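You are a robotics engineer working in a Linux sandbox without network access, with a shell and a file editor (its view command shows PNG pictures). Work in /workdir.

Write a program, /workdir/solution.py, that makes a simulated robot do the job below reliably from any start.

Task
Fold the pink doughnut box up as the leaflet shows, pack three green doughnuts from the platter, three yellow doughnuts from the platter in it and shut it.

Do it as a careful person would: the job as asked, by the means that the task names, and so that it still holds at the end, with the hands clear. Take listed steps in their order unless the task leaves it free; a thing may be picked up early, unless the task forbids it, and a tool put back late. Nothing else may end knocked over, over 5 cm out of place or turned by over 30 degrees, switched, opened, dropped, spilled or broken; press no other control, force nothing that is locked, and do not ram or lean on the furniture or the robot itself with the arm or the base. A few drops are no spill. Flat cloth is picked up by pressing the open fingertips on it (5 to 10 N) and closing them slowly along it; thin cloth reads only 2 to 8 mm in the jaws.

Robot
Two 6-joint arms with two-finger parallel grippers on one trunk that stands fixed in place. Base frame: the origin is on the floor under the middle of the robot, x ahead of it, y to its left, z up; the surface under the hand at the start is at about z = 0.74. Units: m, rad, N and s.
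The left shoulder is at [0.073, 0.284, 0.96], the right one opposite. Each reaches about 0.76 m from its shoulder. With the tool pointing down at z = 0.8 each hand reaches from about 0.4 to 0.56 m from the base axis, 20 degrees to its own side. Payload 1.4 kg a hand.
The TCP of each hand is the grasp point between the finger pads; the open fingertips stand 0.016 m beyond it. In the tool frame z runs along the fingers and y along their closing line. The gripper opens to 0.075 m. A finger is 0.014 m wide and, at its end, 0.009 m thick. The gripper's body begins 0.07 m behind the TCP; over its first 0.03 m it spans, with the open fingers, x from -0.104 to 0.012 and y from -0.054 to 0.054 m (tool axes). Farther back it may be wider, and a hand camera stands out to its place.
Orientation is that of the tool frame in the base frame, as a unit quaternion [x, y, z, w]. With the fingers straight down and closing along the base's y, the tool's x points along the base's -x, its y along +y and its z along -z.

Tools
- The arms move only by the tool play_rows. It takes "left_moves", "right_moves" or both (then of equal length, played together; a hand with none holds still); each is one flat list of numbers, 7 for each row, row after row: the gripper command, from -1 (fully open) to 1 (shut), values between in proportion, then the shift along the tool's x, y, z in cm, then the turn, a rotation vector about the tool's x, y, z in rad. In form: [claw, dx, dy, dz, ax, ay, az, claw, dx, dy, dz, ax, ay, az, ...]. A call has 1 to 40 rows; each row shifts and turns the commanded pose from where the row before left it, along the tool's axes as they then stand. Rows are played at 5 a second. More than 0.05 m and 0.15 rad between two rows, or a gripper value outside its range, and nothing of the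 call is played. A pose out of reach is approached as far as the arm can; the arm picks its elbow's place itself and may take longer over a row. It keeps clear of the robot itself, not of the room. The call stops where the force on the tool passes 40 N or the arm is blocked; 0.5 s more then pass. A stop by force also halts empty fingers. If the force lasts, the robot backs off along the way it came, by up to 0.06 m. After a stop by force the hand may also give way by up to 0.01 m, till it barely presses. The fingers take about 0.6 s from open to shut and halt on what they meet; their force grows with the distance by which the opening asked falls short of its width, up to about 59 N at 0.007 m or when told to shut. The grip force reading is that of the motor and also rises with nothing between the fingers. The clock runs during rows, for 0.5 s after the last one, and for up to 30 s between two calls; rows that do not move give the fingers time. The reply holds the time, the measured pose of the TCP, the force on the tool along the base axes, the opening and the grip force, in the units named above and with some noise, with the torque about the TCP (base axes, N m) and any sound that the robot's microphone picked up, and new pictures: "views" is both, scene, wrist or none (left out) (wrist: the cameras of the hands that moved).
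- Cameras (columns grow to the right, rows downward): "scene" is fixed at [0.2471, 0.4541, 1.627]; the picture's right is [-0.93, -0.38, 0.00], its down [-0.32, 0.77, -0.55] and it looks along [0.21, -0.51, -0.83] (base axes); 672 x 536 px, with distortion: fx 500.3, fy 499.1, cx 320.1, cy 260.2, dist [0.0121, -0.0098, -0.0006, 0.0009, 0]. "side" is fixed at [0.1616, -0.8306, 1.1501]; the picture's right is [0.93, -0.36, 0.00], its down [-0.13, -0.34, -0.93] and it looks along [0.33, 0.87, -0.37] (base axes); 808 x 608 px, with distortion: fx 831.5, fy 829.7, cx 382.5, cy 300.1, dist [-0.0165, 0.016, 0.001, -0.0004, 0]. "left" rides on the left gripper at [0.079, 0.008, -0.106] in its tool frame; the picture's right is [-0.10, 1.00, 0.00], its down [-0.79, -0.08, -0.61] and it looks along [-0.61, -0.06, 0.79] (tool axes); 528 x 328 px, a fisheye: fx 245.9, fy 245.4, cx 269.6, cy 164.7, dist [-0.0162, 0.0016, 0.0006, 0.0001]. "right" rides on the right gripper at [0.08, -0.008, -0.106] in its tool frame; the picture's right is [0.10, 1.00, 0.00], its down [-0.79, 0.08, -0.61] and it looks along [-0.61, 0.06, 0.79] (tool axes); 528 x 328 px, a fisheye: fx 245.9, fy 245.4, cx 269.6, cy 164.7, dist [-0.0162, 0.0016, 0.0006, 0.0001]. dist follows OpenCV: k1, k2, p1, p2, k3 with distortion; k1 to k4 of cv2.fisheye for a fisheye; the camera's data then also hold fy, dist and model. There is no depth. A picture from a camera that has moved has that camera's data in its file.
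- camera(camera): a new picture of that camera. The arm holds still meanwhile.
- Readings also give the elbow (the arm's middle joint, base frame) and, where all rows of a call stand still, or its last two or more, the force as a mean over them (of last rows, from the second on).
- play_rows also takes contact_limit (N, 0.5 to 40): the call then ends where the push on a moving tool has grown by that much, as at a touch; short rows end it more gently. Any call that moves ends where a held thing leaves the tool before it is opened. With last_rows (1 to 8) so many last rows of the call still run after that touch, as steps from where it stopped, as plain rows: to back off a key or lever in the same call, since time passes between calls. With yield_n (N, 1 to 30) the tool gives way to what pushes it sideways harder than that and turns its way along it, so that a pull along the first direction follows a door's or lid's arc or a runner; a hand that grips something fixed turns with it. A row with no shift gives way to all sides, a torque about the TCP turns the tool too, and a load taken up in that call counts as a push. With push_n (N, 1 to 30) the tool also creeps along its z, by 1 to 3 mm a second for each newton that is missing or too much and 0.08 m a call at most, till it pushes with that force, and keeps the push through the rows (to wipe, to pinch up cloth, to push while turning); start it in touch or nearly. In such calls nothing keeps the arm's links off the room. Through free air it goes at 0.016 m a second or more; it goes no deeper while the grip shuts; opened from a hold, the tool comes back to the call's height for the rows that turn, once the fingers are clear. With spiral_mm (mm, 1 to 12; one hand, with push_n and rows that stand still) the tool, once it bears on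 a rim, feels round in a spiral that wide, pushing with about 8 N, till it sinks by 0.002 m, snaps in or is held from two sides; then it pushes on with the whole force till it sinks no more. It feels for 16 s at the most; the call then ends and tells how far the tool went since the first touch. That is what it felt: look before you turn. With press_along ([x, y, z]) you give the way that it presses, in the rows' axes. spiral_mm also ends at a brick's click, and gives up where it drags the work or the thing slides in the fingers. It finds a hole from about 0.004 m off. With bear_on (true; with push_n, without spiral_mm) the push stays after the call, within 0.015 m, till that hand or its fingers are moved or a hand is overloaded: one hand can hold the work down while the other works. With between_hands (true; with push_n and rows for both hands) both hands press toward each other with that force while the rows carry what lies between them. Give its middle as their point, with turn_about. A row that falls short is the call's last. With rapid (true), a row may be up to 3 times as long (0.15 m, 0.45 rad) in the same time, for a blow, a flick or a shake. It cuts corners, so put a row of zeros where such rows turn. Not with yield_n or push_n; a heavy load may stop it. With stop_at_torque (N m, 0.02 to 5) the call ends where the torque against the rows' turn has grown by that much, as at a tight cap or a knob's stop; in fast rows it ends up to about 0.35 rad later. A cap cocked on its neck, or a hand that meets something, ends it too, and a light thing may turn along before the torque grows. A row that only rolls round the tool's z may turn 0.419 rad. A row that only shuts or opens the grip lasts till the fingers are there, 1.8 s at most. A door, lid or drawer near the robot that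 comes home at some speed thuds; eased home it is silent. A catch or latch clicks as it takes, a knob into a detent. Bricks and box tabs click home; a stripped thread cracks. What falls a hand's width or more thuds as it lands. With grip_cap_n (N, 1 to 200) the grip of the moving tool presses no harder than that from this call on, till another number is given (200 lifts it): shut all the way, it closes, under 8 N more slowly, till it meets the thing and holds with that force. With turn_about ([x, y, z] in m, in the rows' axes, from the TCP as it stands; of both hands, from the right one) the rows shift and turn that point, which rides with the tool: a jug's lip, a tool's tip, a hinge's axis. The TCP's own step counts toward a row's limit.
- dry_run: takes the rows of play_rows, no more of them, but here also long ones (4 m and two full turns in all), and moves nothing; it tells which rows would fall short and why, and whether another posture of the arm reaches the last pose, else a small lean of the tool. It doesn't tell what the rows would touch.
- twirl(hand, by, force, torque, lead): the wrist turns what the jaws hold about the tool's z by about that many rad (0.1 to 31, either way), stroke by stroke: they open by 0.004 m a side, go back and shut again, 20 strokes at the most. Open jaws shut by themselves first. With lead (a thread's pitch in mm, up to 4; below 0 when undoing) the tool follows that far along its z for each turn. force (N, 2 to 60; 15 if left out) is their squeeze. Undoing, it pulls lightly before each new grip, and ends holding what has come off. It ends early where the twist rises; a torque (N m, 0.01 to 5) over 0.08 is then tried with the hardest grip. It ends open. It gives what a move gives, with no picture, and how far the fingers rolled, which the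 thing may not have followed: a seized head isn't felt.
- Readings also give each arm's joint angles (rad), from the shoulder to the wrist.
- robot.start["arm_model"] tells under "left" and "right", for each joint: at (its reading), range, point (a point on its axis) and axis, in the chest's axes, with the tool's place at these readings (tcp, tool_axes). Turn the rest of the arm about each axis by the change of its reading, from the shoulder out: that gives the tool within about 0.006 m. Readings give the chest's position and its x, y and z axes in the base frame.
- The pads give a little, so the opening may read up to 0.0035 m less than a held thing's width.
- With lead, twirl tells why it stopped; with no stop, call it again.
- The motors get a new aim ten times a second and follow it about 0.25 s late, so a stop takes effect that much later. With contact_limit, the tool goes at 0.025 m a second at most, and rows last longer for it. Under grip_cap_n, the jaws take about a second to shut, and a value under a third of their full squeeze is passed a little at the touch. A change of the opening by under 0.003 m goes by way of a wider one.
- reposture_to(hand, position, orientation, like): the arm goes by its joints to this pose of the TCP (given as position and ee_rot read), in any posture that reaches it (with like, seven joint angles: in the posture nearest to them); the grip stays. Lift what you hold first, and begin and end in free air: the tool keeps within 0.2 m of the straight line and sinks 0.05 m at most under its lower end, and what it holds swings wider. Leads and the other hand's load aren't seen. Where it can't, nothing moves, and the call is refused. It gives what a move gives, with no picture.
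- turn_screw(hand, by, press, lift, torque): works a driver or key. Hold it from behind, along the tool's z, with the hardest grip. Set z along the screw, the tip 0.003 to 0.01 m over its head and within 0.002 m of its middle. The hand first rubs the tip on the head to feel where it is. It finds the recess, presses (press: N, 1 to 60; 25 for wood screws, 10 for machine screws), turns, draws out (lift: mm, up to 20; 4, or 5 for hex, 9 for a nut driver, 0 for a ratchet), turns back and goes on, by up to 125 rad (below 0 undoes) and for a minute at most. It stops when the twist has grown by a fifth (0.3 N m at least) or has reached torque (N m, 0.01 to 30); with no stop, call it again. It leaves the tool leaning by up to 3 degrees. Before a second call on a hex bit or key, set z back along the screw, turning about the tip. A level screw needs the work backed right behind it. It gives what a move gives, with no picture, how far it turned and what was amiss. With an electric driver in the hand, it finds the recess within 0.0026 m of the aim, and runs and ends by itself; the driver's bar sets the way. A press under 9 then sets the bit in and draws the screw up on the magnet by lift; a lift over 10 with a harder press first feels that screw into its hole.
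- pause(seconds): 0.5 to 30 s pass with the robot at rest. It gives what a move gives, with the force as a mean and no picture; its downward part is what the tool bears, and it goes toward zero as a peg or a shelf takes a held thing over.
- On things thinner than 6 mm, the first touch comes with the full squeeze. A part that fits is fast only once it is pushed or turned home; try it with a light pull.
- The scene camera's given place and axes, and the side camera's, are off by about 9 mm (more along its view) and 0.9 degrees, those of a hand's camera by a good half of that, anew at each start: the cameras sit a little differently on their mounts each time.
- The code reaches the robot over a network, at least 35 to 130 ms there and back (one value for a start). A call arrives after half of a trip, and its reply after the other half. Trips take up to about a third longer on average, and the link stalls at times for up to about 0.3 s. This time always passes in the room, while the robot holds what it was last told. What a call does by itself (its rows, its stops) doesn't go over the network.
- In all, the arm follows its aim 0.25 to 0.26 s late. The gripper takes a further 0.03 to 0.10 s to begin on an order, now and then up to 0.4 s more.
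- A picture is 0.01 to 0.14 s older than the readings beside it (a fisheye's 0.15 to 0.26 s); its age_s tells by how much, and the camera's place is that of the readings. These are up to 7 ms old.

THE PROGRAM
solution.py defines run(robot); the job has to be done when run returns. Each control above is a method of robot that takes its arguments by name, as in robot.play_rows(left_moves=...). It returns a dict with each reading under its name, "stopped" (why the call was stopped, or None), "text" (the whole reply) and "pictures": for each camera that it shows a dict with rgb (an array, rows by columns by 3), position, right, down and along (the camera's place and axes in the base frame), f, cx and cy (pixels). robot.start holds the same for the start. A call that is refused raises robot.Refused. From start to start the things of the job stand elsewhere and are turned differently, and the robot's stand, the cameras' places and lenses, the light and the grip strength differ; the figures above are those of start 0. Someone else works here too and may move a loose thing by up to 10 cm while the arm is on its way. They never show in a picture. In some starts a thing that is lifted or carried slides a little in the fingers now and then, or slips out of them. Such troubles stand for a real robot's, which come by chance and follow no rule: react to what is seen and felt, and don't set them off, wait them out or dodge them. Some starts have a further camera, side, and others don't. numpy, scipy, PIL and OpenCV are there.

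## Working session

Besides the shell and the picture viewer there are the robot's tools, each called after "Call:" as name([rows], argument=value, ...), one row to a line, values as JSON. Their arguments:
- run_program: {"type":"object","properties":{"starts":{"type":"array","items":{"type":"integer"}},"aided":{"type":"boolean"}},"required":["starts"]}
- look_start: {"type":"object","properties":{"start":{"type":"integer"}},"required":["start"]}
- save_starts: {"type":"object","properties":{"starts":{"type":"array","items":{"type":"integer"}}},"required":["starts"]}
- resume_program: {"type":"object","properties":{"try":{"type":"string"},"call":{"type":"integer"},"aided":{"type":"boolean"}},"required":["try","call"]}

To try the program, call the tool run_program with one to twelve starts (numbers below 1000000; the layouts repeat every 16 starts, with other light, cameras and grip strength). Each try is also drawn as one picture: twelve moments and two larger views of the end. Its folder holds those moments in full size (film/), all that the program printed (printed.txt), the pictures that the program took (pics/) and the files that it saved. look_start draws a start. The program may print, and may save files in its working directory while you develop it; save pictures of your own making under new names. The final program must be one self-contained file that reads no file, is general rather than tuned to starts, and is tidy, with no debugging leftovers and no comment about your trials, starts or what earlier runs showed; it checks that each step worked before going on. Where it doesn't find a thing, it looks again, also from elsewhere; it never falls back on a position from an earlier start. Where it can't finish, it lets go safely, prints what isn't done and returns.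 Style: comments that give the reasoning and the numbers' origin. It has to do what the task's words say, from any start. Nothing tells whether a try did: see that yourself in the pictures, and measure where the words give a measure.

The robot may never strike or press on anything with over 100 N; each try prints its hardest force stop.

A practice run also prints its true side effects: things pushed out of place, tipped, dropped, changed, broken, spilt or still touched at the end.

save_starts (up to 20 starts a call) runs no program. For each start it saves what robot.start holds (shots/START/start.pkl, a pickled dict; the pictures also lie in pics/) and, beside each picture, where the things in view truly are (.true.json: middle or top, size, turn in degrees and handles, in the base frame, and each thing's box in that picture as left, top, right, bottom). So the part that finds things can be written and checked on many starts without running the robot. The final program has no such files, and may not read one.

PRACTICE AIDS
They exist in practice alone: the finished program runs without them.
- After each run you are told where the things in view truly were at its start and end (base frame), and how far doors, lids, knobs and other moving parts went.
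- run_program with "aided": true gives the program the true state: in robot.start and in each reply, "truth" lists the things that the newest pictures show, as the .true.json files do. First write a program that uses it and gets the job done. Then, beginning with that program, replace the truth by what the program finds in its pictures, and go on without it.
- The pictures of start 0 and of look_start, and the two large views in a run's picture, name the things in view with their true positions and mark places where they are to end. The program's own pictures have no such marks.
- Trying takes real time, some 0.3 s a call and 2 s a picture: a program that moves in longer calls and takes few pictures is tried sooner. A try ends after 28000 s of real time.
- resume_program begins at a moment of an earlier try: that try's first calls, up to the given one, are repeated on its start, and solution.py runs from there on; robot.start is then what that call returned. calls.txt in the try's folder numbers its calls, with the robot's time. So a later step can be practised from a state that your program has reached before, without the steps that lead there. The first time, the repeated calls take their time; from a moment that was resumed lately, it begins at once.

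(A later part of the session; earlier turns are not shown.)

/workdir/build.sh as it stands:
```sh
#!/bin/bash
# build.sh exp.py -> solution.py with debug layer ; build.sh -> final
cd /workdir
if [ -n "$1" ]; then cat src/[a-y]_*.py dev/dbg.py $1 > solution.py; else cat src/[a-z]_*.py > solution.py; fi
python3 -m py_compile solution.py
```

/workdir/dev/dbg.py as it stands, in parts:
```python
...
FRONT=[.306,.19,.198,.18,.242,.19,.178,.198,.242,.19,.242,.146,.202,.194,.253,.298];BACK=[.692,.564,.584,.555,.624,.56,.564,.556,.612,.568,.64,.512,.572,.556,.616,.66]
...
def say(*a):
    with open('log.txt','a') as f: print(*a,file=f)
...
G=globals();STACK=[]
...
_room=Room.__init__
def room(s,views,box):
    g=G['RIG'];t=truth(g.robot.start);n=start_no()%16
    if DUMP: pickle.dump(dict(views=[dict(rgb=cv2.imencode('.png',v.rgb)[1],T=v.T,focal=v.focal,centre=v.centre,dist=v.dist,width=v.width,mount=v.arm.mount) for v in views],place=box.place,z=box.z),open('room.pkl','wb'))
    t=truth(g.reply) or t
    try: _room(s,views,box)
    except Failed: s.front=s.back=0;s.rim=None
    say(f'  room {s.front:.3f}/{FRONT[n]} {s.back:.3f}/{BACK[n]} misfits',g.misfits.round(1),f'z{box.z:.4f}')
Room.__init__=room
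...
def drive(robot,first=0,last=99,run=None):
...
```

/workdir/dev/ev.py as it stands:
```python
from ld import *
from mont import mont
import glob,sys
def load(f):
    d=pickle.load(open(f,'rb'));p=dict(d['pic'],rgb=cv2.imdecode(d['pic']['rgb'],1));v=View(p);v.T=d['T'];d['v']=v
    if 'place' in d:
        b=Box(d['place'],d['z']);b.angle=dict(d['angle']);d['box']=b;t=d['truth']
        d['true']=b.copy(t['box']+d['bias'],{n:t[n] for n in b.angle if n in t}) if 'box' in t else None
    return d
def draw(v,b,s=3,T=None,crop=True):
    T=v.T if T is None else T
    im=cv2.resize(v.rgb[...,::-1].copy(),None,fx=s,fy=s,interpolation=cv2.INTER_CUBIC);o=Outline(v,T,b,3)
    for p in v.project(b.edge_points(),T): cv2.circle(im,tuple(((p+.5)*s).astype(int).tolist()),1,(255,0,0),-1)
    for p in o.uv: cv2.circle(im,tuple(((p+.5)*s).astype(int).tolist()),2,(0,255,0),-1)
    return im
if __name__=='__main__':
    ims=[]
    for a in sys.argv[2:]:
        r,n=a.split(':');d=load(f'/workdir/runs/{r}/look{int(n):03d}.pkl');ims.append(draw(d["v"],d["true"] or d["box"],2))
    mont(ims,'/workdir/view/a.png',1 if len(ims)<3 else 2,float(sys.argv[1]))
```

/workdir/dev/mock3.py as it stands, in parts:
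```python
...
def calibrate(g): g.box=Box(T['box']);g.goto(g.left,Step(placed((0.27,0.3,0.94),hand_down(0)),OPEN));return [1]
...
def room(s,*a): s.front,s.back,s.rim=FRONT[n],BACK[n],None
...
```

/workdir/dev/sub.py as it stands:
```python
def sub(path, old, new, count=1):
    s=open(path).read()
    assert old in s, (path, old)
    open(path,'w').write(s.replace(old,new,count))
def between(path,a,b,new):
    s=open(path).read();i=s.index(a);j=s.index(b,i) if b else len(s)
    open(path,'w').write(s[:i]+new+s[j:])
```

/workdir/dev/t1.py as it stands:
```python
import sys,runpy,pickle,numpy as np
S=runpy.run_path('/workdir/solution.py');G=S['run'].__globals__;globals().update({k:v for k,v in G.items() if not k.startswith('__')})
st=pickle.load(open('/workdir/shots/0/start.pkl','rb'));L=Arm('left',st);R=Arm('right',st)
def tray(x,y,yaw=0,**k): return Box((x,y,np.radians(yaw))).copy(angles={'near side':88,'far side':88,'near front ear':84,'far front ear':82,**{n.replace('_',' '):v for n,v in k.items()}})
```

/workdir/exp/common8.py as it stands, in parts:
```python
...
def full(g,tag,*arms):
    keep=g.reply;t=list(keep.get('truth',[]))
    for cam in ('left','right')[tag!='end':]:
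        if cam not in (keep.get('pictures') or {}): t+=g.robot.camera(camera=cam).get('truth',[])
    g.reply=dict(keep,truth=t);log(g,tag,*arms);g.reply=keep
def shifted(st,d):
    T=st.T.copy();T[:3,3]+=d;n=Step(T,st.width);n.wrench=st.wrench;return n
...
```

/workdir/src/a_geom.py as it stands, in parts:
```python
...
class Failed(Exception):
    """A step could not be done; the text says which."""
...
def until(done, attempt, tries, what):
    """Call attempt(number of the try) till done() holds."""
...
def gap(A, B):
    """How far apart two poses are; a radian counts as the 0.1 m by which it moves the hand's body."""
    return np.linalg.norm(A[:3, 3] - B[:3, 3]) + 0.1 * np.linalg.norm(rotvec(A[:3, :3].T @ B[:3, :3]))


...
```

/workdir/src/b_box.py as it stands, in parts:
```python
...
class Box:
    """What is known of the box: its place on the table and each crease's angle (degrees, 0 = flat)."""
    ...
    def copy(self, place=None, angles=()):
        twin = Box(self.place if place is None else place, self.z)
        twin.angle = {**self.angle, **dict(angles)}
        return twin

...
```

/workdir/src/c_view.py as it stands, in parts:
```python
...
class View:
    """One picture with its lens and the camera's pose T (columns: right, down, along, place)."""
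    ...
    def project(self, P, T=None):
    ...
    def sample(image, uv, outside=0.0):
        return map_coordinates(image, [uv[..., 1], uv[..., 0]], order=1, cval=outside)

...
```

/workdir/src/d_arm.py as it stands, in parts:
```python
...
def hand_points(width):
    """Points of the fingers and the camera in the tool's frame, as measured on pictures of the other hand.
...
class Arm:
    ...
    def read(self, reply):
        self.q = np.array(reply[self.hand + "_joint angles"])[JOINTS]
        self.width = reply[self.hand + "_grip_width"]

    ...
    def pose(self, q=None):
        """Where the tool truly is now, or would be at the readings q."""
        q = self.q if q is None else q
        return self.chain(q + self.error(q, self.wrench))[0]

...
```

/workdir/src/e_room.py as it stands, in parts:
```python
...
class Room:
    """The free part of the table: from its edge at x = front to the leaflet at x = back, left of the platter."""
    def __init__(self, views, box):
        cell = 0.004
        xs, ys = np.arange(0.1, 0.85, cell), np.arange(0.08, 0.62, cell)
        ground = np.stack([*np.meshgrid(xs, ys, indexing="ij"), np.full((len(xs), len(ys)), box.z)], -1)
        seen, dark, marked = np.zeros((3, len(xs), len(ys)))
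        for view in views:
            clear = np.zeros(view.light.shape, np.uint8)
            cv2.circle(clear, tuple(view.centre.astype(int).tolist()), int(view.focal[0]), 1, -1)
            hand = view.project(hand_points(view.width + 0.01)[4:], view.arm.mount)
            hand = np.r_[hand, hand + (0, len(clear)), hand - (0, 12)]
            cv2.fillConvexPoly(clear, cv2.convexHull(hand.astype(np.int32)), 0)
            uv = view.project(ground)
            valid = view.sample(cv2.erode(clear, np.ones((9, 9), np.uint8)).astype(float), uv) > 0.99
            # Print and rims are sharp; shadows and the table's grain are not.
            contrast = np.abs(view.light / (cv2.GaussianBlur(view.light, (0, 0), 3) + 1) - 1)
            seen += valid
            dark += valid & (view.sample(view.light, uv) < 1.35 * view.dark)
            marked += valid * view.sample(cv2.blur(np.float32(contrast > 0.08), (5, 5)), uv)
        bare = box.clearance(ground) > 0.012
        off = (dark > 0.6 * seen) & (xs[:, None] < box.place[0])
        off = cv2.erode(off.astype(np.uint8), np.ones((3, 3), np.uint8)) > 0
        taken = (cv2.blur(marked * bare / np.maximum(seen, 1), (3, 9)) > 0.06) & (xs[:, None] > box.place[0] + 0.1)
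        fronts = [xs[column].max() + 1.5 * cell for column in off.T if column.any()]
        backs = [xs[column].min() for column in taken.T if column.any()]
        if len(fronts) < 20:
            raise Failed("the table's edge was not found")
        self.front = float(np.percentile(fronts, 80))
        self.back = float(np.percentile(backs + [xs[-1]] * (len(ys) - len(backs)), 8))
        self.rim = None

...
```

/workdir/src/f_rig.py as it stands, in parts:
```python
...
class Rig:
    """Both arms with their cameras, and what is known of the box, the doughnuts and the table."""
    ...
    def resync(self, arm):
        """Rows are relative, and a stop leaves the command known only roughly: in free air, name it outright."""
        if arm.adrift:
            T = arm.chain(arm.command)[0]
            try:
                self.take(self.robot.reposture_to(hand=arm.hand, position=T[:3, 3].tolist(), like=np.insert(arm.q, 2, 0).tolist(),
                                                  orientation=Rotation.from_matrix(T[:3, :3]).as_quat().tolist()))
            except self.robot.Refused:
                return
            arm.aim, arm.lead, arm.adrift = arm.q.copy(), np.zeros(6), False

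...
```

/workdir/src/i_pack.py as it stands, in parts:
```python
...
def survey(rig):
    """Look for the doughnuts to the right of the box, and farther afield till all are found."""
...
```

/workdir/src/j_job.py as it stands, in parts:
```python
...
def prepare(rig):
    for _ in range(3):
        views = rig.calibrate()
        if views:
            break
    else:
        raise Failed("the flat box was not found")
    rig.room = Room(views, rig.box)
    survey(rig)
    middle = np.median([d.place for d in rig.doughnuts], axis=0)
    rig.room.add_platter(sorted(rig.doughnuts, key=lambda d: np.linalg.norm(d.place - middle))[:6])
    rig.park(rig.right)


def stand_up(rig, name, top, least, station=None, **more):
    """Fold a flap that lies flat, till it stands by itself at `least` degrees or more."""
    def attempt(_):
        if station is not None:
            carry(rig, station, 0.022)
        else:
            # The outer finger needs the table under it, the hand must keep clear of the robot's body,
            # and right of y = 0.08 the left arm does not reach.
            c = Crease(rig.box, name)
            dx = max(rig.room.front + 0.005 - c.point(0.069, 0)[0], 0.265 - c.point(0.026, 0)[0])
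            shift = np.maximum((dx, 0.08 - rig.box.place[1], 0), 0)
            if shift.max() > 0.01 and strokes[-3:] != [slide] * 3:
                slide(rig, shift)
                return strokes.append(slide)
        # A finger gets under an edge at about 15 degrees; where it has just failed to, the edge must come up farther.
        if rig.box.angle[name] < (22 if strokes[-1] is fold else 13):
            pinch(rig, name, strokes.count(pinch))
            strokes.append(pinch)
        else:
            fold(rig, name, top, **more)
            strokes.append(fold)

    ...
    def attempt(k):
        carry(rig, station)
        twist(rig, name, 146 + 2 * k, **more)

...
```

```bash
cd /workdir; python3 - <<'E'
import sys; sys.path.insert(0,'dev')
from sub import *
sub('src/f_rig.py','''        """Rows are relative, and a stop leaves the command known only roughly: in free air, name it outright."""
        if arm.adrift:''','''        """Rows are relative, and a stop leaves the command known only roughly: in free air, name it outright.
        There the arm ends within a centimetre of its aim, so a wider miss also means that the command has shifted."""
        if arm.adrift or gap(arm.pose(), arm.pose(arm.aim)) > 0.016:''')
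E
cat dev/r1.py; ls runs/*/room.pkl | wc -l
cat > dev/r2.py <<'E'
exec(open('/workdir/dev/t1.py').read())
import glob
class A: pass
def load(f):
    d=pickle.load(open(f,'rb'));vs=[]
    for v in d['views']:
        T=v['T'];w=View(dict(rgb=cv2.imdecode(v['rgb'],1),position=T[:3,3],right=T[:3,0],down=T[:3,1],along=T[:3,2],f=v['focal'][0],fy=v['focal'][1],cx=v['centre'][0],cy=v['centre'][1],dist=v['dist'],model='fisheye'))
        w.width=v['width'];w.arm=A();w.arm.mount=v['mount'];vs.append(w)
    return vs,Box(d['place'],d['z'])
FILES=sorted(glob.glob('/workdir/runs/*/room.pkl'))
def layout(f): return int(f.split('start')[1].split('/')[0])%16
E
cat > /tmp/t.py <<'E'
exec(open('/workdir/dev/r2.py').read())
from PIL import Image
cell=0.004
xs, ys = np.arange(0.1, 0.85, cell), np.arange(0.08, 0.62, cell)
for f in FILES:
    views,box=load(f)
    ground = np.stack([*np.meshgrid(xs, ys, indexing="ij"), np.full((len(xs), len(ys)), box.z)], -1)
    steps=np.zeros(len(xs))
    for view in views:
        clear = np.zeros(view.light.shape, np.uint8)
        cv2.circle(clear, tuple(view.centre.astype(int).tolist()), int(view.focal[0]), 1, -1)
        hand = view.project(hand_points(view.width + 0.01)[4:], view.arm.mount)
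        hand = np.r_[hand, hand + (0, len(clear)), hand - (0, 12)]
        cv2.fillConvexPoly(clear, cv2.convexHull(hand.astype(np.int32)), 0)
        uv = view.project(ground)
        valid = view.sample(cv2.erode(clear, np.ones((9, 9), np.uint8)).astype(float), uv) > 0.99
        light=view.sample(view.light, uv)
        steps[1:-1]+=(valid[2:]&valid[:-2]&(light[2:]>1.5*light[:-2])&(light[:-2]<1.5*view.dark)).sum(1)
    steps[xs>box.place[0]-0.1]=0
    k=steps.argmax();rest=steps.copy();rest[max(0,k-4):k+5]=0
    print(f.split('/')[-2],FRONT[layout(f)],'%.3f'%xs[k],int(steps[k]),'| %.3f'%xs[rest.argmax()],int(rest.max()), '<<<' if abs(xs[k]-FRONT[layout(f)])>0.007 else '')
E
python3 /tmp/t.py | paste - - | cut -c1-150
```

```text
from ev import *
class O: pass
def rviews(r):
    d=pickle.load(open(f'/workdir/runs/{r}/room.pkl','rb'));vs=[]
    for w in d['views']:
        T=w['T'];v=View(dict(rgb=cv2.imdecode(w['rgb'],1),position=T[:3,3],right=T[:3,0],down=T[:3,1],along=T[:3,2],f=w['focal'][0],fy=w['focal'][1],cx=w['centre'][0],cy=w['centre'][1],dist=w['dist'],model='fisheye'));v.width=w['width'];v.arm=O();v.arm.mount=w['mount'];vs.append(v)
    return vs,Box(d['place'],d['z'])
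if __name__=='__main__':
  ims=[]
  for r in sys.argv[1:]:
    vs,b=rviews(r);R=Room.__new__(Room);G['_room'](R,vs,b);c=0.0015
    xs,ys=np.arange(0.85,0.1,-c),np.arange(0.7,-0.2,-c);g=np.stack([*np.meshgrid(xs,ys,indexing='ij'),np.full((len(xs),len(ys)),b.z)],-1);L=[]
    for v in vs:
        uv=v.project(g).astype(np.float32);im=cv2.remap(v.rgb,uv[...,0],uv[...,1],1).astype(float)
        ok=(uv[...,1]>1)&(uv[...,1]<260)&(np.linalg.norm(uv-v.centre,axis=-1)<240)&((uv[...,1]<125)|(abs(uv[...,0]-v.centre[0])>150));im[~ok]=np.nan;L.append(im)
    im=np.nan_to_num(np.nanmedian(L,0)).astype(np.uint8)[...,::-1].copy();n=int(r.split('start')[1])%16
    for x,col in((R.front,(0,0,255)),(R.back,(0,0,255)),(FRONT[n],(0,255,0)),(BACK[n],(0,255,0))): cv2.line(im,(0,int((0.85-x)/c)),(600,int((0.85-x)/c)),col,1)
    ims.append(im)
  mont(ims,'/workdir/view/a.png',3,1,sys.argv[1:])
56
077_start101 0.19 0.188 385 | 0.136 105 	077_start103 0.198 0.192 144 | 0.172 45 
077_start105 0.19 0.192 313 | 0.108 77 	077_start108 0.202 0.196 228 | 0.152 85 
077_start110 0.253 0.256 326 | 0.144 86 	077_start98 0.198 0.196 225 | 0.104 70 
078_start101 0.19 0.188 384 | 0.136 119 	078_start103 0.198 0.196 143 | 0.176 81 
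078_start105 0.19 0.192 305 | 0.108 78 	078_start108 0.202 0.200 238 | 0.152 94 
078_start110 0.253 0.252 332 | 0.144 91 	078_start98 0.198 0.196 222 | 0.104 68 
081_start101 0.19 0.188 392 | 0.140 133 	081_start105 0.19 0.192 303 | 0.108 79 
081_start110 0.253 0.252 338 | 0.144 91 	081_start98 0.198 0.196 220 | 0.104 72 
082_start104 0.242 0.240 409 | 0.144 82 	082_start109 0.194 0.192 194 | 0.140 114 
082_start111 0.298 0.296 267 | 0.112 70 	082_start96 0.306 0.308 210 | 0.116 143 
082_start97 0.19 0.192 438 | 0.148 79 	082_start99 0.18 0.160 128 | 0.136 64 <<<
083_start100 0.242 0.240 223 | 0.124 76 	083_start102 0.178 0.176 326 | 0.124 95 
083_start103 0.198 0.192 135 | 0.172 55 	083_start106 0.242 0.240 315 | 0.132 93 
083_start107 0.146 0.148 168 | 0.120 70 	083_start108 0.202 0.200 255 | 0.156 75 
085_start112 0.306 0.312 287 | 0.116 134 	085_start114 0.198 0.196 217 | 0.148 63 
085_start118 0.178 0.176 377 | 0.124 94 	085_start120 0.242 0.244 329 | 0.140 93 
085_start123 0.146 0.144 219 | 0.120 47 	085_start125 0.194 0.192 188 | 0.116 88 
085_start126 0.253 0.252 364 | 0.144 76 	085_start127 0.298 0.296 258 | 0.108 61 
086_start128 0.306 0.312 221 | 0.116 139 	086_start135 0.198 0.196 154 | 0.176 71 
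086_start138 0.242 0.240 280 | 0.132 101 	086_start142 0.253 0.252 330 | 0.144 78 
086_start143 0.298 0.296 252 | 0.108 71 	086_start148 0.242 0.240 212 | 0.104 39 
086_start152 0.242 0.244 373 | 0.148 108 	086_start153 0.19 0.192 363 | 0.112 75 
086_start156 0.202 0.196 272 | 0.156 66 	086_start157 0.194 0.192 206 | 0.136 129 
087_start160 0.306 0.312 232 | 0.116 128 	087_start161 0.19 0.192 395 | 0.112 68 
087_start162 0.198 0.196 227 | 0.148 85 	087_start163 0.18 0.156 117 | 0.132 74 <<<
087_start165 0.19 0.188 419 | 0.144 99 	087_start166 0.178 0.176 331 | 0.124 74 
087_start171 0.146 0.144 169 | 0.120 48 	087_start175 0.298 0.296 272 | 0.108 71 
087_start176 0.306 0.312 205 | 0.116 140 	087_start191 0.298 0.296 255 | 0.104 71 
```

```bash
cd /workdir; python3 - <<'E'
import sys; sys.path.insert(0,'dev')
from sub import *
sub('src/e_room.py','''        seen, dark, marked = np.zeros((3, len(xs), len(ys)))
''','''        seen, brink, marked = np.zeros((3, len(xs), len(ys)))
''')
sub('src/e_room.py','''            dark += valid & (view.sample(view.light, uv) < 1.35 * view.dark)
''','''            # At the table's edge the dark floor gives way to the top, at the same x in every picture.
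            light = view.sample(view.light, uv)
            brink[1:-1] += valid[2:] & valid[:-2] & (light[2:] > 1.5 * light[:-2]) & (light[:-2] < 1.5 * view.dark)
''')
sub('src/e_room.py','''        off = (dark > 0.6 * seen) & (xs[:, None] < box.place[0])
        off = cv2.erode(off.astype(np.uint8), np.ones((3, 3), np.uint8)) > 0
''','''''')
sub('src/e_room.py','''        fronts = [xs[column].max() + 1.5 * cell for column in off.T if column.any()]
''','''''')
sub('src/e_room.py','''        if len(fronts) < 20:
            raise Failed("the table's edge was not found")
        self.front = float(np.percentile(fronts, 80))
''','''        votes = brink.sum(1) * (xs < box.place[0] - 0.1)
        # The robot's stand has edges too, but nearer ones.
        self.front = float(xs[votes > 0.6 * votes.max()].max()) if votes.max() > 40 else None
''')
sub('src/j_job.py','''    for _ in range(3):
        views = rig.calibrate()
        if views:
            break
    else:
        raise Failed("the flat box was not found")
    rig.room = Room(views, rig.box)
    survey(rig)''','''    def attempt(_):
        views = rig.calibrate()
        rig.room = views and Room(views, rig.box)

    until(lambda: rig.room and rig.room.front, attempt, 3, "the flat box or the table's edge was not found")
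    survey(rig)''')
sub('dev/dbg.py','''    try: _room(s,views,box)
    except Failed: s.front=s.back=0;s.rim=None
''','''    _room(s,views,box)
''')
E
cat >> dev/dbg.py <<'E'
_resync=Rig.resync
def resync(g,arm):
    e=gap(arm.pose(),arm.pose(arm.aim));G.setdefault('GAPS',[]).append(e)
    if e>0.012 and not arm.adrift: say(f'    gap {g.robot.n} {arm.hand} {e*1e3:.0f}',STACK)
    _resync(g,arm)
Rig.resync=resync
E
cat > exp/x.py <<'E'
OVERRIDE=False;PEEK=set()
def run(robot):
    g=drive(robot)
E
./build.sh exp/x.py; cat > /tmp/t.py <<'E'
exec(open('/workdir/dev/r2.py').read())
o=[]
for f in FILES:
    views,box=load(f);R=Room.__new__(Room);G['_room'](R,views,box);n=layout(f)
    o.append((n,round(R.front*1e3),round(R.back*1e3)))
for n in range(16): print(n,FRONT[n],BACK[n],[x[1:] for x in o if x[0]==n])
E
python3 /tmp/t.py; python3 dev/mock3.py 3; cat src/e_room.py | sed -n '5,36p'
```

```text
0 0.306 0.692 [(312, 692), (312, 692), (312, 692), (312, 692), (312, 692)]
1 0.19 0.564 [(192, 556), (192, 556)]
2 0.198 0.584 [(200, 584), (200, 584), (200, 584), (200, 584), (200, 584)]
3 0.18 0.555 [(160, 555), (160, 552)]
4 0.242 0.624 [(244, 624), (244, 624)]
5 0.19 0.56 [(188, 560), (188, 560), (192, 560), (192, 560)]
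6 0.178 0.564 [(180, 564), (180, 564), (180, 564)]
7 0.198 0.556 [(200, 560), (200, 560), (200, 556), (200, 559)]
8 0.242 0.612 [(244, 612), (244, 612), (244, 612)]
9 0.19 0.568 [(192, 568), (192, 568), (192, 568), (192, 568)]
10 0.242 0.64 [(244, 640), (244, 640)]
11 0.146 0.512 [(148, 512), (148, 512), (148, 512)]
12 0.202 0.572 [(200, 572), (200, 572), (200, 572), (200, 568)]
13 0.194 0.556 [(192, 564), (192, 564), (196, 564)]
14 0.253 0.616 [(256, 619), (256, 616), (256, 616), (256, 616), (256, 616)]
15 0.298 0.66 [(300, 660), (300, 660), (300, 660), (296, 660), (300, 660)]
ALL DONE
class Room:
    """The free part of the table: from its edge at x = front to the leaflet at x = back, left of the platter."""

    def __init__(self, views, box):
        cell = 0.004
        xs, ys = np.arange(0.1, 0.85, cell), np.arange(0.08, 0.62, cell)
        ground = np.stack([*np.meshgrid(xs, ys, indexing="ij"), np.full((len(xs), len(ys)), box.z)], -1)
        seen, brink, marked = np.zeros((3, len(xs), len(ys)))
        for view in views:
            clear = np.zeros(view.light.shape, np.uint8)
            cv2.circle(clear, tuple(view.centre.astype(int).tolist()), int(view.focal[0]), 1, -1)
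            hand = view.project(hand_points(view.width + 0.01)[4:], view.arm.mount)
            hand = np.r_[hand, hand + (0, len(clear)), hand - (0, 12)]
            cv2.fillConvexPoly(clear, cv2.convexHull(hand.astype(np.int32)), 0)
            uv = view.project(ground)
            valid = view.sample(cv2.erode(clear, np.ones((9, 9), np.uint8)).astype(float), uv) > 0.99
            # Print and rims are sharp; shadows and the table's grain are not.
            contrast = np.abs(view.light / (cv2.GaussianBlur(view.light, (0, 0), 3) + 1) - 1)
            seen += valid
            # At the table's edge the dark floor gives way to the top, at the same x in every picture.
            light = view.sample(view.light, uv)
            brink[1:-1] += valid[2:] & valid[:-2] & (light[2:] > 1.5 * light[:-2]) & (light[:-2] < 1.5 * view.dark)
            marked += valid * view.sample(cv2.blur(np.float32(contrast > 0.08), (5, 5)), uv)
        bare = box.clearance(ground) > 0.012
        taken = (cv2.blur(marked * bare / np.maximum(seen, 1), (3, 9)) > 0.06) & (xs[:, None] > box.place[0] + 0.1)
        backs = [xs[column].min() for column in taken.T if column.any()]
        votes = brink.sum(1) * (xs < box.place[0] - 0.1)
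        # The robot's stand has edges too, but nearer ones.
        self.front = float(xs[votes > 0.6 * votes.max()].max()) if votes.max() > 40 else None
        self.back = float(np.percentile(backs + [xs[-1]] * (len(ys) - len(backs)), 8))
        self.rim = None
```

```bash
cd /workdir; sed -i 's/^FRONT=.*;BACK/FRONT=[.312,.192,.2,.16,.244,.19,.18,.2,.244,.192,.244,.148,.2,.194,.256,.3];BACK/' dev/dbg.py; ./build.sh exp/x.py; for n in 0 3 15; do python3 dev/mock3.py $n; grep -E "MISS|FAILED" /tmp/mock_start$n/log.txt; done
```

```text
ALL DONE
ALL DONE
ALL DONE
```

Call:
run_program(starts=[192,208,187,203,179,164,167,168,169,170,172,173], aided=true)

```text
start 192: the program ran to its end; ended at 1551 s after 377 calls; force stops 1, the hardest at 40 N; side effects: none; picture: runs/090_start192/film.png
truly, at the start (base frame, m): pink doughnut box middle [0.498, 0.026, 0.741], turned -1.0 degrees; green doughnut middle [0.426, -0.252, 0.755], turned 73.0 degrees; pink doughnut box inside top [0.498, 0.027, 0.743], turned -1.0 degrees; green doughnut middle [0.478, -0.349, 0.755], turned -74.0 degrees; green doughnut middle [0.576, -0.296, 0.755], turned -3.0 degrees; yellow doughnut middle [0.553, -0.371, 0.755], turned 68.0 degrees; yellow doughnut middle [0.501, -0.274, 0.755], turned -145.0 degrees; yellow doughnut middle [0.404, -0.326, 0.755], turned 144.0 degrees; pink doughnut box left side middle [0.364, 0.027, 0.741], turned to 0.0 degrees (shut 90.0, open 0.0); pink doughnut box left front ear middle [0.363, -0.08, 0.741], turned to -0.0 degrees (shut 90.0, open 0.0); pink doughnut box left back ear middle [0.365, 0.133, 0.741], turned to 0.0 degrees (shut 90.0, open 0.0); pink doughnut box front wall middle [0.497, -0.081, 0.741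], turned to -0.0 degrees (shut 90.0, open 0.0); pink doughnut box wall top middle [0.496, -0.108, 0.741], turned to -0.0 degrees (shut 90.0, open 0.0); platter middle [0.49, -0.311, 0.746], turned -107.0 degrees; pink doughnut box left lid wing middle [0.377, 0.237, 0.741], turned to 0.0 degrees (shut 90.0, open 0.0); pink doughnut box inner wall middle [0.496, -0.136, 0.741], turned to -0.0 degrees (shut 90.0, open 0.0)
truly, at the end (base frame, m): pink doughnut box middle [0.413, 0.048, 0.741], turned -1.0 degrees; green doughnut middle [0.479, 0.082, 0.754], turned 79.0 degrees; pink doughnut box inside top [0.413, 0.05, 0.743], turned -1.0 degrees; green doughnut middle [0.339, 0.016, 0.754], turned 46.0 degrees; green doughnut middle [0.413, 0.083, 0.754], turned 178.0 degrees; yellow doughnut middle [0.351, 0.082, 0.754], turned 113.0 degrees; yellow doughnut middle [0.472, 0.022, 0.754], turned -32.0 degrees; yellow doughnut middle [0.408, 0.027, 0.754], turned -113.0 degrees; pink doughnut box lid flap middle [0.417, 0.205, 0.931], turned to 75.0 degrees (shut 90.0, open 0.0); pink doughnut box lid middle [0.416, 0.192, 0.848], turned to 21.4 degrees (shut 90.0, open 0.0); pink doughnut box left lid wing middle [0.31, 0.179, 0.858], turned to 86.6 degrees (shut 90.0, open 0.0); pink doughnut box right lid wing middle [0.525, 0.174, 0.858], turned to 74.8 degrees (shut 90.0, open 0.0); pink doughnut box back wall middle [0.415, 0.147, 0.759], turned to 46.5 degrees (shut 90.0, open 0.0); pink doughnut box left back ear middle [0.333, 0.13, 0.766], turned to 86.6 degrees (shut 90.0, open 0.0); pink doughnut box right back ear middle [0.497, 0.126, 0.767], turned to 85.4 degrees (shut 90.0, open 0.0); platter middle [0.49, -0.311, 0.746], turned -107.0 degrees
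truly, parts that move: pink doughnut box left side turns from 90 (shut) to 0 (open) degrees: 0 at the start, 0 to 148.5 on the way, 89.8 at the end; pink doughnut box left front ear turns from 90 (shut) to 0 (open) degrees: -0 at the start, -28.9 to 145.6 on the way, 89.6 at the end; pink doughnut box left back ear turns from 90 (shut) to 0 (open) degrees: 0 at the start, -29.3 to 144.1 on the way, 86.6 at the end; pink doughnut box front wall turns from 90 (shut) to 0 (open) degrees: -0 at the start, -0 to 90.8 on the way, 89.5 at the end; pink doughnut box wall top turns from 90 (shut) to 0 (open) degrees: -0 at the start, -0 to 98.3 on the way, 80.6 at the end; pink doughnut box left lid wing turns from 90 (shut) to 0 (open) degrees: 0 at the start, 0 to 146.9 on the way, 86.6 at the end; pink doughnut box inner wall turns from 90 (shut) to 0 (open) degrees: -0 at the start, -0 to 108.7 on the way, 98.5 at the end; pink doughnut box lid flap turns from 90 (shut) to 0 (open) degrees: 0 at the start, 0 to 127.6 on the way, 75 at the end
FAILED 9 Failed('the lid does not stay shut')

start 208: the program ran to its end; ended at 1482 s after 368 calls; force stops 3, the hardest at 40 N; side effects: none; picture: runs/090_start208/film.png
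truly, at the start (base frame, m): pink doughnut box middle [0.498, 0.026, 0.741], turned -1.0 degrees; green doughnut middle [0.426, -0.252, 0.755], turned 73.0 degrees; pink doughnut box inside top [0.498, 0.027, 0.743], turned -1.0 degrees; green doughnut middle [0.478, -0.349, 0.755], turned -74.0 degrees; green doughnut middle [0.576, -0.296, 0.755], turned -3.0 degrees; yellow doughnut middle [0.553, -0.371, 0.755], turned 68.0 degrees; yellow doughnut middle [0.501, -0.274, 0.755], turned -145.0 degrees; yellow doughnut middle [0.404, -0.326, 0.755], turned 144.0 degrees; pink doughnut box left front ear middle [0.363, -0.08, 0.741], turned to -0.0 degrees (shut 90.0, open 0.0); pink doughnut box left side middle [0.364, 0.027, 0.741], turned to 0.0 degrees (shut 90.0, open 0.0); pink doughnut box left back ear middle [0.365, 0.133, 0.741], turned to 0.0 degrees (shut 90.0, open 0.0); platter middle [0.49, -0.311, 0.746], turned -107.0 degrees; pink doughnut box front wall middle [0.497, -0.081, 0.741], turned to -0.0 degrees (shut 90.0, open 0.0); pink doughnut box wall top middle [0.496, -0.108, 0.741], turned to -0.0 degrees (shut 90.0, open 0.0); pink doughnut box inner wall middle [0.496, -0.136, 0.741], turned to -0.0 degrees (shut 90.0, open 0.0); purple t-shirt middle [0.475, -0.623, 0.77]
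truly, at the end (base frame, m): pink doughnut box middle [0.411, 0.054, 0.741], turned 0.0 degrees; green doughnut middle [0.477, 0.09, 0.754], turned 85.0 degrees; pink doughnut box inside top [0.411, 0.056, 0.743], turned 0.0 degrees; green doughnut middle [0.342, 0.026, 0.754], turned -74.0 degrees; green doughnut middle [0.413, 0.092, 0.754], turned 88.0 degrees; yellow doughnut middle [0.343, 0.099, 0.754], turned 158.0 degrees; yellow doughnut middle [0.475, 0.033, 0.754], turned -74.0 degrees; yellow doughnut middle [0.409, 0.034, 0.754], turned -137.0 degrees; pink doughnut box lid flap middle [0.412, 0.211, 0.931], turned to 75.7 degrees (shut 90.0, open 0.0); pink doughnut box lid middle [0.412, 0.198, 0.848], turned to 21.4 degrees (shut 90.0, open 0.0); pink doughnut box left lid wing middle [0.306, 0.182, 0.858], turned to 87.3 degrees (shut 90.0, open 0.0); pink doughnut box right lid wing middle [0.521, 0.183, 0.858], turned to 74.7 degrees (shut 90.0, open 0.0); pink doughnut box back wall middle [0.412, 0.153, 0.759], turned to 46.5 degrees (shut 90.0, open 0.0); pink doughnut box left back ear middle [0.33, 0.134, 0.766], turned to 86.5 degrees (shut 90.0, open 0.0); platter middle [0.482, -0.312, 0.746], turned -107.0 degrees; pink doughnut box right back ear middle [0.494, 0.134, 0.767], turned to 85.5 degrees (shut 90.0, open 0.0)
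truly, parts that move: pink doughnut box left front ear turns from 90 (shut) to 0 (open) degrees: -0 at the start, -35.6 to 145.6 on the way, 89.6 at the end; pink doughnut box left side turns from 90 (shut) to 0 (open) degrees: 0 at the start, 0 to 149.9 on the way, 89.7 at the end; pink doughnut box left back ear turns from 90 (shut) to 0 (open) degrees: 0 at the start, -36 to 145.1 on the way, 86.5 at the end; pink doughnut box front wall turns from 90 (shut) to 0 (open) degrees: -0 at the start, -0 to 90.8 on the way, 89.5 at the end; pink doughnut box wall top turns from 90 (shut) to 0 (open) degrees: -0 at the start, -0 to 98.4 on the way, 81.2 at the end; pink doughnut box inner wall turns from 90 (shut) to 0 (open) degrees: -0 at the start, -0 to 108.3 on the way, 97.9 at the end; pink doughnut box left lid wing turns from 90 (shut) to 0 (open) degrees: 0 at the start, 0 to 148.1 on the way, 87.3 at the end; pink doughnut box lid flap turns from 90 (shut) to 0 (open) degrees: 0 at the start, 0 to 128.7 on the way, 75.7 at the end
FAILED 9 Failed('the lid does not stay shut')

start 187: the program ran to its end; ended at 1174 s after 294 calls; force stops 3, the hardest at 40 N; side effects: none; picture: runs/090_start187/film.png
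truly, at the start (base frame, m): pink doughnut box middle [0.334, 0.189, 0.741], turned 0.0 degrees; green doughnut middle [0.349, -0.064, 0.755], turned 123.0 degrees; pink doughnut box inside top [0.334, 0.191, 0.743], turned 0.0 degrees; green doughnut middle [0.426, -0.143, 0.755], turned -90.0 degrees; green doughnut middle [0.27, -0.142, 0.755], turned -166.0 degrees; yellow doughnut middle [0.271, -0.064, 0.755], turned -95.0 degrees; yellow doughnut middle [0.348, -0.142, 0.755], turned 52.0 degrees; yellow doughnut middle [0.427, -0.065, 0.755], turned -19.0 degrees; platter middle [0.348, -0.103, 0.746], turned 90.0 degrees; pink doughnut box front wall middle [0.334, 0.083, 0.741], turned to -0.0 degrees (shut 90.0, open 0.0); pink doughnut box right side middle [0.468, 0.189, 0.741], turned to 0.0 degrees (shut 90.0, open 0.0); pink doughnut box wall top middle [0.334, 0.055, 0.741], turned to -0.0 degrees (shut 90.0, open 0.0); pink doughnut box back wall middle [0.334, 0.295, 0.741], turned to -0.0 degrees (shut 90.0, open 0.0); pink doughnut box right front ear middle [0.467, 0.081, 0.741], turned to -0.0 degrees (shut 90.0, open 0.0); pink doughnut box inner wall middle [0.334, 0.027, 0.741], turned to -0.0 degrees (shut 90.0, open 0.0); pink doughnut box left side middle [0.201, 0.189, 0.741], turned to 0.0 degrees (shut 90.0, open 0.0)
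truly, at the end (base frame, m): pink doughnut box middle [0.393, 0.134, 0.741], turned 0.0 degrees; green doughnut middle [0.455, 0.109, 0.754], turned -74.0 degrees; pink doughnut box inside top [0.393, 0.136, 0.743], turned 0.0 degrees; green doughnut middle [0.325, 0.1, 0.754], turned 21.0 degrees; green doughnut middle [0.389, 0.102, 0.754], turned 104.0 degrees; yellow doughnut middle [0.454, 0.172, 0.754], turned -158.0 degrees; yellow doughnut middle [0.327, 0.167, 0.754], turned 41.0 degrees; yellow doughnut middle [0.39, 0.167, 0.754], turned 147.0 degrees; purple t-shirt middle [0.325, -0.473, 0.77]; washing basket middle [0.32, -0.465, 0.762], turned -90.0 degrees; platter middle [0.35, -0.104, 0.746], turned 90.0 degrees; pink doughnut box left back ear middle [0.312, 0.212, 0.766], turned to 89.6 degrees (shut 90.0, open 0.0); pink doughnut box back wall middle [0.393, 0.216, 0.766], turned to 89.8 degrees (shut 90.0, open 0.0); pink doughnut box left lid wing middle [0.288, 0.137, 0.769], turned to 87.8 degrees (shut 90.0, open 0.0); pink doughnut box lid middle [0.393, 0.139, 0.787], turned to 92.5 degrees (shut 90.0, open 0.0); pink doughnut box left side middle [0.284, 0.134, 0.766], turned to 89.5 degrees (shut 90.0, open 0.0)
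truly, parts that move: pink doughnut box front wall turns from 90 (shut) to 0 (open) degrees: -0 at the start, -0 to 90.8 on the way, 89.5 at the end; pink doughnut box right side turns from 90 (shut) to 0 (open) degrees: 0 at the start, 0 to 151.7 on the way, 88.8 at the end; pink doughnut box wall top turns from 90 (shut) to 0 (open) degrees: -0 at the start, -0 to 97.4 on the way, 79.9 at the end; pink doughnut box back wall turns from 90 (shut) to 0 (open) degrees: -0 at the start, -1.6 to 90.5 on the way, 89.8 at the end; pink doughnut box right front ear turns from 90 (shut) to 0 (open) degrees: -0 at the start, -42.9 to 137.2 on the way, 89.6 at the end; pink doughnut box inner wall turns from 90 (shut) to 0 (open) degrees: -0 at the start, -0 to 108.9 on the way, 99.1 at the end; pink doughnut box left side turns from 90 (shut) to 0 (open) degrees: 0 at the start, 0 to 149.6 on the way, 89.5 at the end; pink doughnut box left back ear turns from 90 (shut) to 0 (open) degrees: 0 at the start, -34.6 to 143 on the way, 89.6 at the end
ALL DONE

start 203: the program ran to its end; ended at 1165 s after 287 calls; force stops 1, the hardest at 40 N; side effects: none; picture: runs/090_start203/film.png
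truly, at the start (base frame, m): pink doughnut box middle [0.334, 0.189, 0.741], turned 0.0 degrees; green doughnut middle [0.349, -0.064, 0.755], turned 123.0 degrees; pink doughnut box inside top [0.334, 0.191, 0.743], turned 0.0 degrees; green doughnut middle [0.426, -0.143, 0.755], turned -90.0 degrees; green doughnut middle [0.27, -0.142, 0.755], turned -166.0 degrees; yellow doughnut middle [0.271, -0.064, 0.755], turned -95.0 degrees; yellow doughnut middle [0.348, -0.142, 0.755], turned 52.0 degrees; yellow doughnut middle [0.427, -0.065, 0.755], turned -19.0 degrees; pink doughnut box front wall middle [0.334, 0.083, 0.741], turned to -0.0 degrees (shut 90.0, open 0.0); platter middle [0.348, -0.103, 0.746], turned 90.0 degrees; pink doughnut box wall top middle [0.334, 0.055, 0.741], turned to -0.0 degrees (shut 90.0, open 0.0); pink doughnut box inner wall middle [0.334, 0.027, 0.741], turned to -0.0 degrees (shut 90.0, open 0.0); pink doughnut box left front ear middle [0.2, 0.082, 0.741], turned to -0.0 degrees (shut 90.0, open 0.0); pink doughnut box left side middle [0.201, 0.189, 0.741], turned to 0.0 degrees (shut 90.0, open 0.0); pink doughnut box right front ear middle [0.467, 0.081, 0.741], turned to -0.0 degrees (shut 90.0, open 0.0); pink doughnut box right side middle [0.468, 0.189, 0.741], turned to 0.0 degrees (shut 90.0, open 0.0)
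truly, at the end (base frame, m): pink doughnut box middle [0.386, 0.141, 0.741], turned -2.0 degrees; green doughnut middle [0.445, 0.111, 0.754], turned -63.0 degrees; pink doughnut box inside top [0.386, 0.143, 0.743], turned -2.0 degrees; green doughnut middle [0.312, 0.114, 0.754], turned 158.0 degrees; green doughnut middle [0.383, 0.113, 0.754], turned 164.0 degrees; yellow doughnut middle [0.446, 0.171, 0.754], turned 129.0 degrees; yellow doughnut middle [0.32, 0.172, 0.754], turned 29.0 degrees; yellow doughnut middle [0.375, 0.173, 0.754], turned 148.0 degrees; purple t-shirt middle [0.325, -0.473, 0.77]; washing basket middle [0.32, -0.465, 0.762], turned -90.0 degrees; pink doughnut box left back ear middle [0.308, 0.223, 0.766], turned to 89.6 degrees (shut 90.0, open 0.0); platter middle [0.353, -0.103, 0.746], turned 90.0 degrees; pink doughnut box back wall middle [0.389, 0.223, 0.766], turned to 90.0 degrees (shut 90.0, open 0.0); pink doughnut box right back ear middle [0.471, 0.216, 0.766], turned to 89.6 degrees (shut 90.0, open 0.0); pink doughnut box left lid wing middle [0.281, 0.148, 0.768], turned to 87.9 degrees (shut 90.0, open 0.0); pink doughnut box left side middle [0.277, 0.146, 0.766], turned to 89.5 degrees (shut 90.0, open 0.0)
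truly, parts that move: pink doughnut box front wall turns from 90 (shut) to 0 (open) degrees: -0 at the start, -0 to 90.8 on the way, 89.5 at the end; pink doughnut box wall top turns from 90 (shut) to 0 (open) degrees: -0 at the start, -0 to 97.4 on the way, 81.9 at the end; pink doughnut box inner wall turns from 90 (shut) to 0 (open) degrees: -0 at the start, -0 to 109.4 on the way, 97.2 at the end; pink doughnut box left front ear turns from 90 (shut) to 0 (open) degrees: -0 at the start, -32.2 to 143.3 on the way, 89.6 at the end; pink doughnut box left side turns from 90 (shut) to 0 (open) degrees: 0 at the start, 0 to 149.1 on the way, 89.5 at the end; pink doughnut box right front ear turns from 90 (shut) to 0 (open) degrees: -0 at the start, -42.7 to 137 on the way, 89.6 at the end; pink doughnut box right side turns from 90 (shut) to 0 (open) degrees: 0 at the start, 0 to 151.7 on the way, 88.8 at the end; pink doughnut box back wall turns from 90 (shut) to 0 (open) degrees: -0 at the start, -1.7 to 90.5 on the way, 90 at the end
ALL DONE

start 179: the program ran to its end; ended at 1159 s after 286 calls; force stops 1, the hardest at 40 N; side effects: none; picture: runs/090_start179/film.png
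truly, at the start (base frame, m): pink doughnut box middle [0.355, 0.124, 0.741], turned -8.0 degrees; green doughnut middle [0.46, -0.286, 0.755], turned -77.0 degrees; pink doughnut box inside top [0.356, 0.126, 0.743], turned -8.0 degrees; green doughnut middle [0.464, -0.13, 0.755], turned -1.0 degrees; green doughnut middle [0.384, -0.206, 0.755], turned -148.0 degrees; yellow doughnut middle [0.462, -0.208, 0.755], turned 141.0 degrees; yellow doughnut middle [0.382, -0.284, 0.755], turned -6.0 degrees; yellow doughnut middle [0.386, -0.128, 0.755], turned 70.0 degrees; pink doughnut box left front ear middle [0.209, 0.035, 0.741], turned to -0.0 degrees (shut 90.0, open 0.0); pink doughnut box front wall middle [0.341, 0.018, 0.741], turned to -0.0 degrees (shut 90.0, open 0.0); platter middle [0.423, -0.207, 0.746], turned 179.0 degrees; pink doughnut box wall top middle [0.338, -0.009, 0.741], turned to -0.0 degrees (shut 90.0, open 0.0); pink doughnut box left side middle [0.223, 0.141, 0.741], turned to 0.0 degrees (shut 90.0, open 0.0); pink doughnut box inner wall middle [0.334, -0.036, 0.741], turned to -0.0 degrees (shut 90.0, open 0.0); pink doughnut box left back ear middle [0.237, 0.246, 0.741], turned to 0.0 degrees (shut 90.0, open 0.0); pink doughnut box back wall middle [0.369, 0.229, 0.741], turned to -0.0 degrees (shut 90.0, open 0.0)
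truly, at the end (base frame, m): pink doughnut box middle [0.382, 0.149, 0.741], turned 4.0 degrees; green doughnut middle [0.319, 0.177, 0.754], turned 89.0 degrees; pink doughnut box inside top [0.382, 0.151, 0.743], turned 4.0 degrees; green doughnut middle [0.319, 0.113, 0.754], turned -167.0 degrees; green doughnut middle [0.386, 0.124, 0.754], turned -134.0 degrees; yellow doughnut middle [0.439, 0.191, 0.754], turned 145.0 degrees; yellow doughnut middle [0.443, 0.125, 0.754], turned -119.0 degrees; yellow doughnut middle [0.382, 0.196, 0.754], turned 70.0 degrees; platter middle [0.423, -0.207, 0.746], turned 179.0 degrees; purple t-shirt middle [0.325, -0.573, 0.77]; washing basket middle [0.32, -0.565, 0.762], turned -90.0 degrees; pink doughnut box left back ear middle [0.295, 0.221, 0.766], turned to 90.0 degrees (shut 90.0, open 0.0); pink doughnut box back wall middle [0.376, 0.23, 0.766], turned to 90.5 degrees (shut 90.0, open 0.0); pink doughnut box right back ear middle [0.458, 0.233, 0.766], turned to 90.0 degrees (shut 90.0, open 0.0); pink doughnut box left lid wing middle [0.277, 0.144, 0.768], turned to 87.9 degrees (shut 90.0, open 0.0); pink doughnut box lid middle [0.382, 0.154, 0.787], turned to 92.0 degrees (shut 90.0, open 0.0)
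truly, parts that move: pink doughnut box left front ear turns from 90 (shut) to 0 (open) degrees: -0 at the start, -34.9 to 142.8 on the way, 89.6 at the end; pink doughnut box front wall turns from 90 (shut) to 0 (open) degrees: -0 at the start, -0 to 90.9 on the way, 89.5 at the end; pink doughnut box wall top turns from 90 (shut) to 0 (open) degrees: -0 at the start, -0 to 97.5 on the way, 80.9 at the end; pink doughnut box left side turns from 90 (shut) to 0 (open) degrees: 0 at the start, 0 to 149.8 on the way, 89.2 at the end; pink doughnut box inner wall turns from 90 (shut) to 0 (open) degrees: -0 at the start, -0 to 101.7 on the way, 98.2 at the end; pink doughnut box left back ear turns from 90 (shut) to 0 (open) degrees: 0 at the start, -35.4 to 143.9 on the way, 90 at the end; pink doughnut box back wall turns from 90 (shut) to 0 (open) degrees: -0 at the start, -1.6 to 90.5 on the way, 90.5 at the end; pink doughnut box left lid wing turns from 90 (shut) to 0 (open) degrees: 0 at the start, 0 to 143.9 on the way, 87.9 at the end
ALL DONE

start 164: the program ran to its end; ended at 1148 s after 275 calls; force stops 0; side effects: none; picture: runs/090_start164/film.png
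truly, at the start (base frame, m): pink doughnut box middle [0.452, 0.09, 0.741], turned 17.0 degrees; green doughnut middle [0.57, -0.253, 0.755], turned -11.0 degrees; pink doughnut box inside top [0.451, 0.092, 0.743], turned 17.0 degrees; green doughnut middle [0.429, -0.187, 0.755], turned 65.0 degrees; green doughnut middle [0.466, -0.291, 0.755], turned -82.0 degrees; yellow doughnut middle [0.499, -0.22, 0.755], turned -153.0 degrees; yellow doughnut middle [0.396, -0.258, 0.755], turned 136.0 degrees; yellow doughnut middle [0.537, -0.324, 0.755], turned 60.0 degrees; platter middle [0.483, -0.255, 0.746], turned -115.0 degrees; pink doughnut box left side middle [0.324, 0.052, 0.741], turned to 0.0 degrees (shut 90.0, open 0.0); pink doughnut box left back ear middle [0.294, 0.153, 0.741], turned to 0.0 degrees (shut 90.0, open 0.0); pink doughnut box left front ear middle [0.355, -0.051, 0.741], turned to -0.0 degrees (shut 90.0, open 0.0); pink doughnut box inner wall middle [0.498, -0.065, 0.741], turned to -0.0 degrees (shut 90.0, open 0.0); pink doughnut box left lid wing middle [0.273, 0.256, 0.741], turned to 0.0 degrees (shut 90.0, open 0.0); pink doughnut box back wall middle [0.421, 0.192, 0.741], turned to -0.0 degrees (shut 90.0, open 0.0); pink doughnut box wall top middle [0.49, -0.038, 0.741], turned to -0.0 degrees (shut 90.0, open 0.0)
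truly, at the end (base frame, m): pink doughnut box middle [0.389, 0.129, 0.741], turned -1.0 degrees; green doughnut middle [0.451, 0.164, 0.754], turned 137.0 degrees; pink doughnut box inside top [0.389, 0.131, 0.743], turned -1.0 degrees; green doughnut middle [0.331, 0.164, 0.754], turned 34.0 degrees; green doughnut middle [0.388, 0.101, 0.754], turned -69.0 degrees; yellow doughnut middle [0.453, 0.106, 0.754], turned 105.0 degrees; yellow doughnut middle [0.325, 0.096, 0.754], turned 104.0 degrees; yellow doughnut middle [0.397, 0.174, 0.754], turned 151.0 degrees; platter middle [0.484, -0.256, 0.746], turned -115.0 degrees; pink doughnut box left back ear middle [0.308, 0.209, 0.766], turned to 89.6 degrees (shut 90.0, open 0.0); purple t-shirt middle [0.425, -0.573, 0.77]; washing basket middle [0.42, -0.565, 0.762], turned -90.0 degrees; pink doughnut box back wall middle [0.39, 0.211, 0.766], turned to 89.9 degrees (shut 90.0, open 0.0); pink doughnut box right back ear middle [0.471, 0.207, 0.766], turned to 89.6 degrees (shut 90.0, open 0.0); pink doughnut box left lid wing middle [0.284, 0.133, 0.768], turned to 87.9 degrees (shut 90.0, open 0.0); pink doughnut box left side middle [0.28, 0.131, 0.766], turned to 89.5 degrees (shut 90.0, open 0.0)
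truly, parts that move: pink doughnut box left side turns from 90 (shut) to 0 (open) degrees: 0 at the start, 0 to 149.3 on the way, 89.5 at the end; pink doughnut box left back ear turns from 90 (shut) to 0 (open) degrees: 0 at the start, -33.4 to 144.8 on the way, 89.6 at the end; pink doughnut box left front ear turns from 90 (shut) to 0 (open) degrees: -0 at the start, -32.9 to 145.2 on the way, 89.6 at the end; pink doughnut box inner wall turns from 90 (shut) to 0 (open) degrees: -0 at the start, -0 to 108 on the way, 96.9 at the end; pink doughnut box left lid wing turns from 90 (shut) to 0 (open) degrees: 0 at the start, 0 to 143.9 on the way, 87.9 at the end; pink doughnut box back wall turns from 90 (shut) to 0 (open) degrees: -0 at the start, -1.6 to 90.5 on the way, 89.9 at the end; pink doughnut box wall top turns from 90 (shut) to 0 (open) degrees: -0 at the start, -0 to 98.4 on the way, 82.2 at the end; pink doughnut box lid turns from 90 (shut) to 0 (open) degrees: 0 at the start, -0.1 to 92.4 on the way, 92.4 at the end
ALL DONE

start 167: the program ran to its end; ended at 1098 s after 274 calls; force stops 2, the hardest at 40 N; side effects: none; picture: runs/090_start167/film.png
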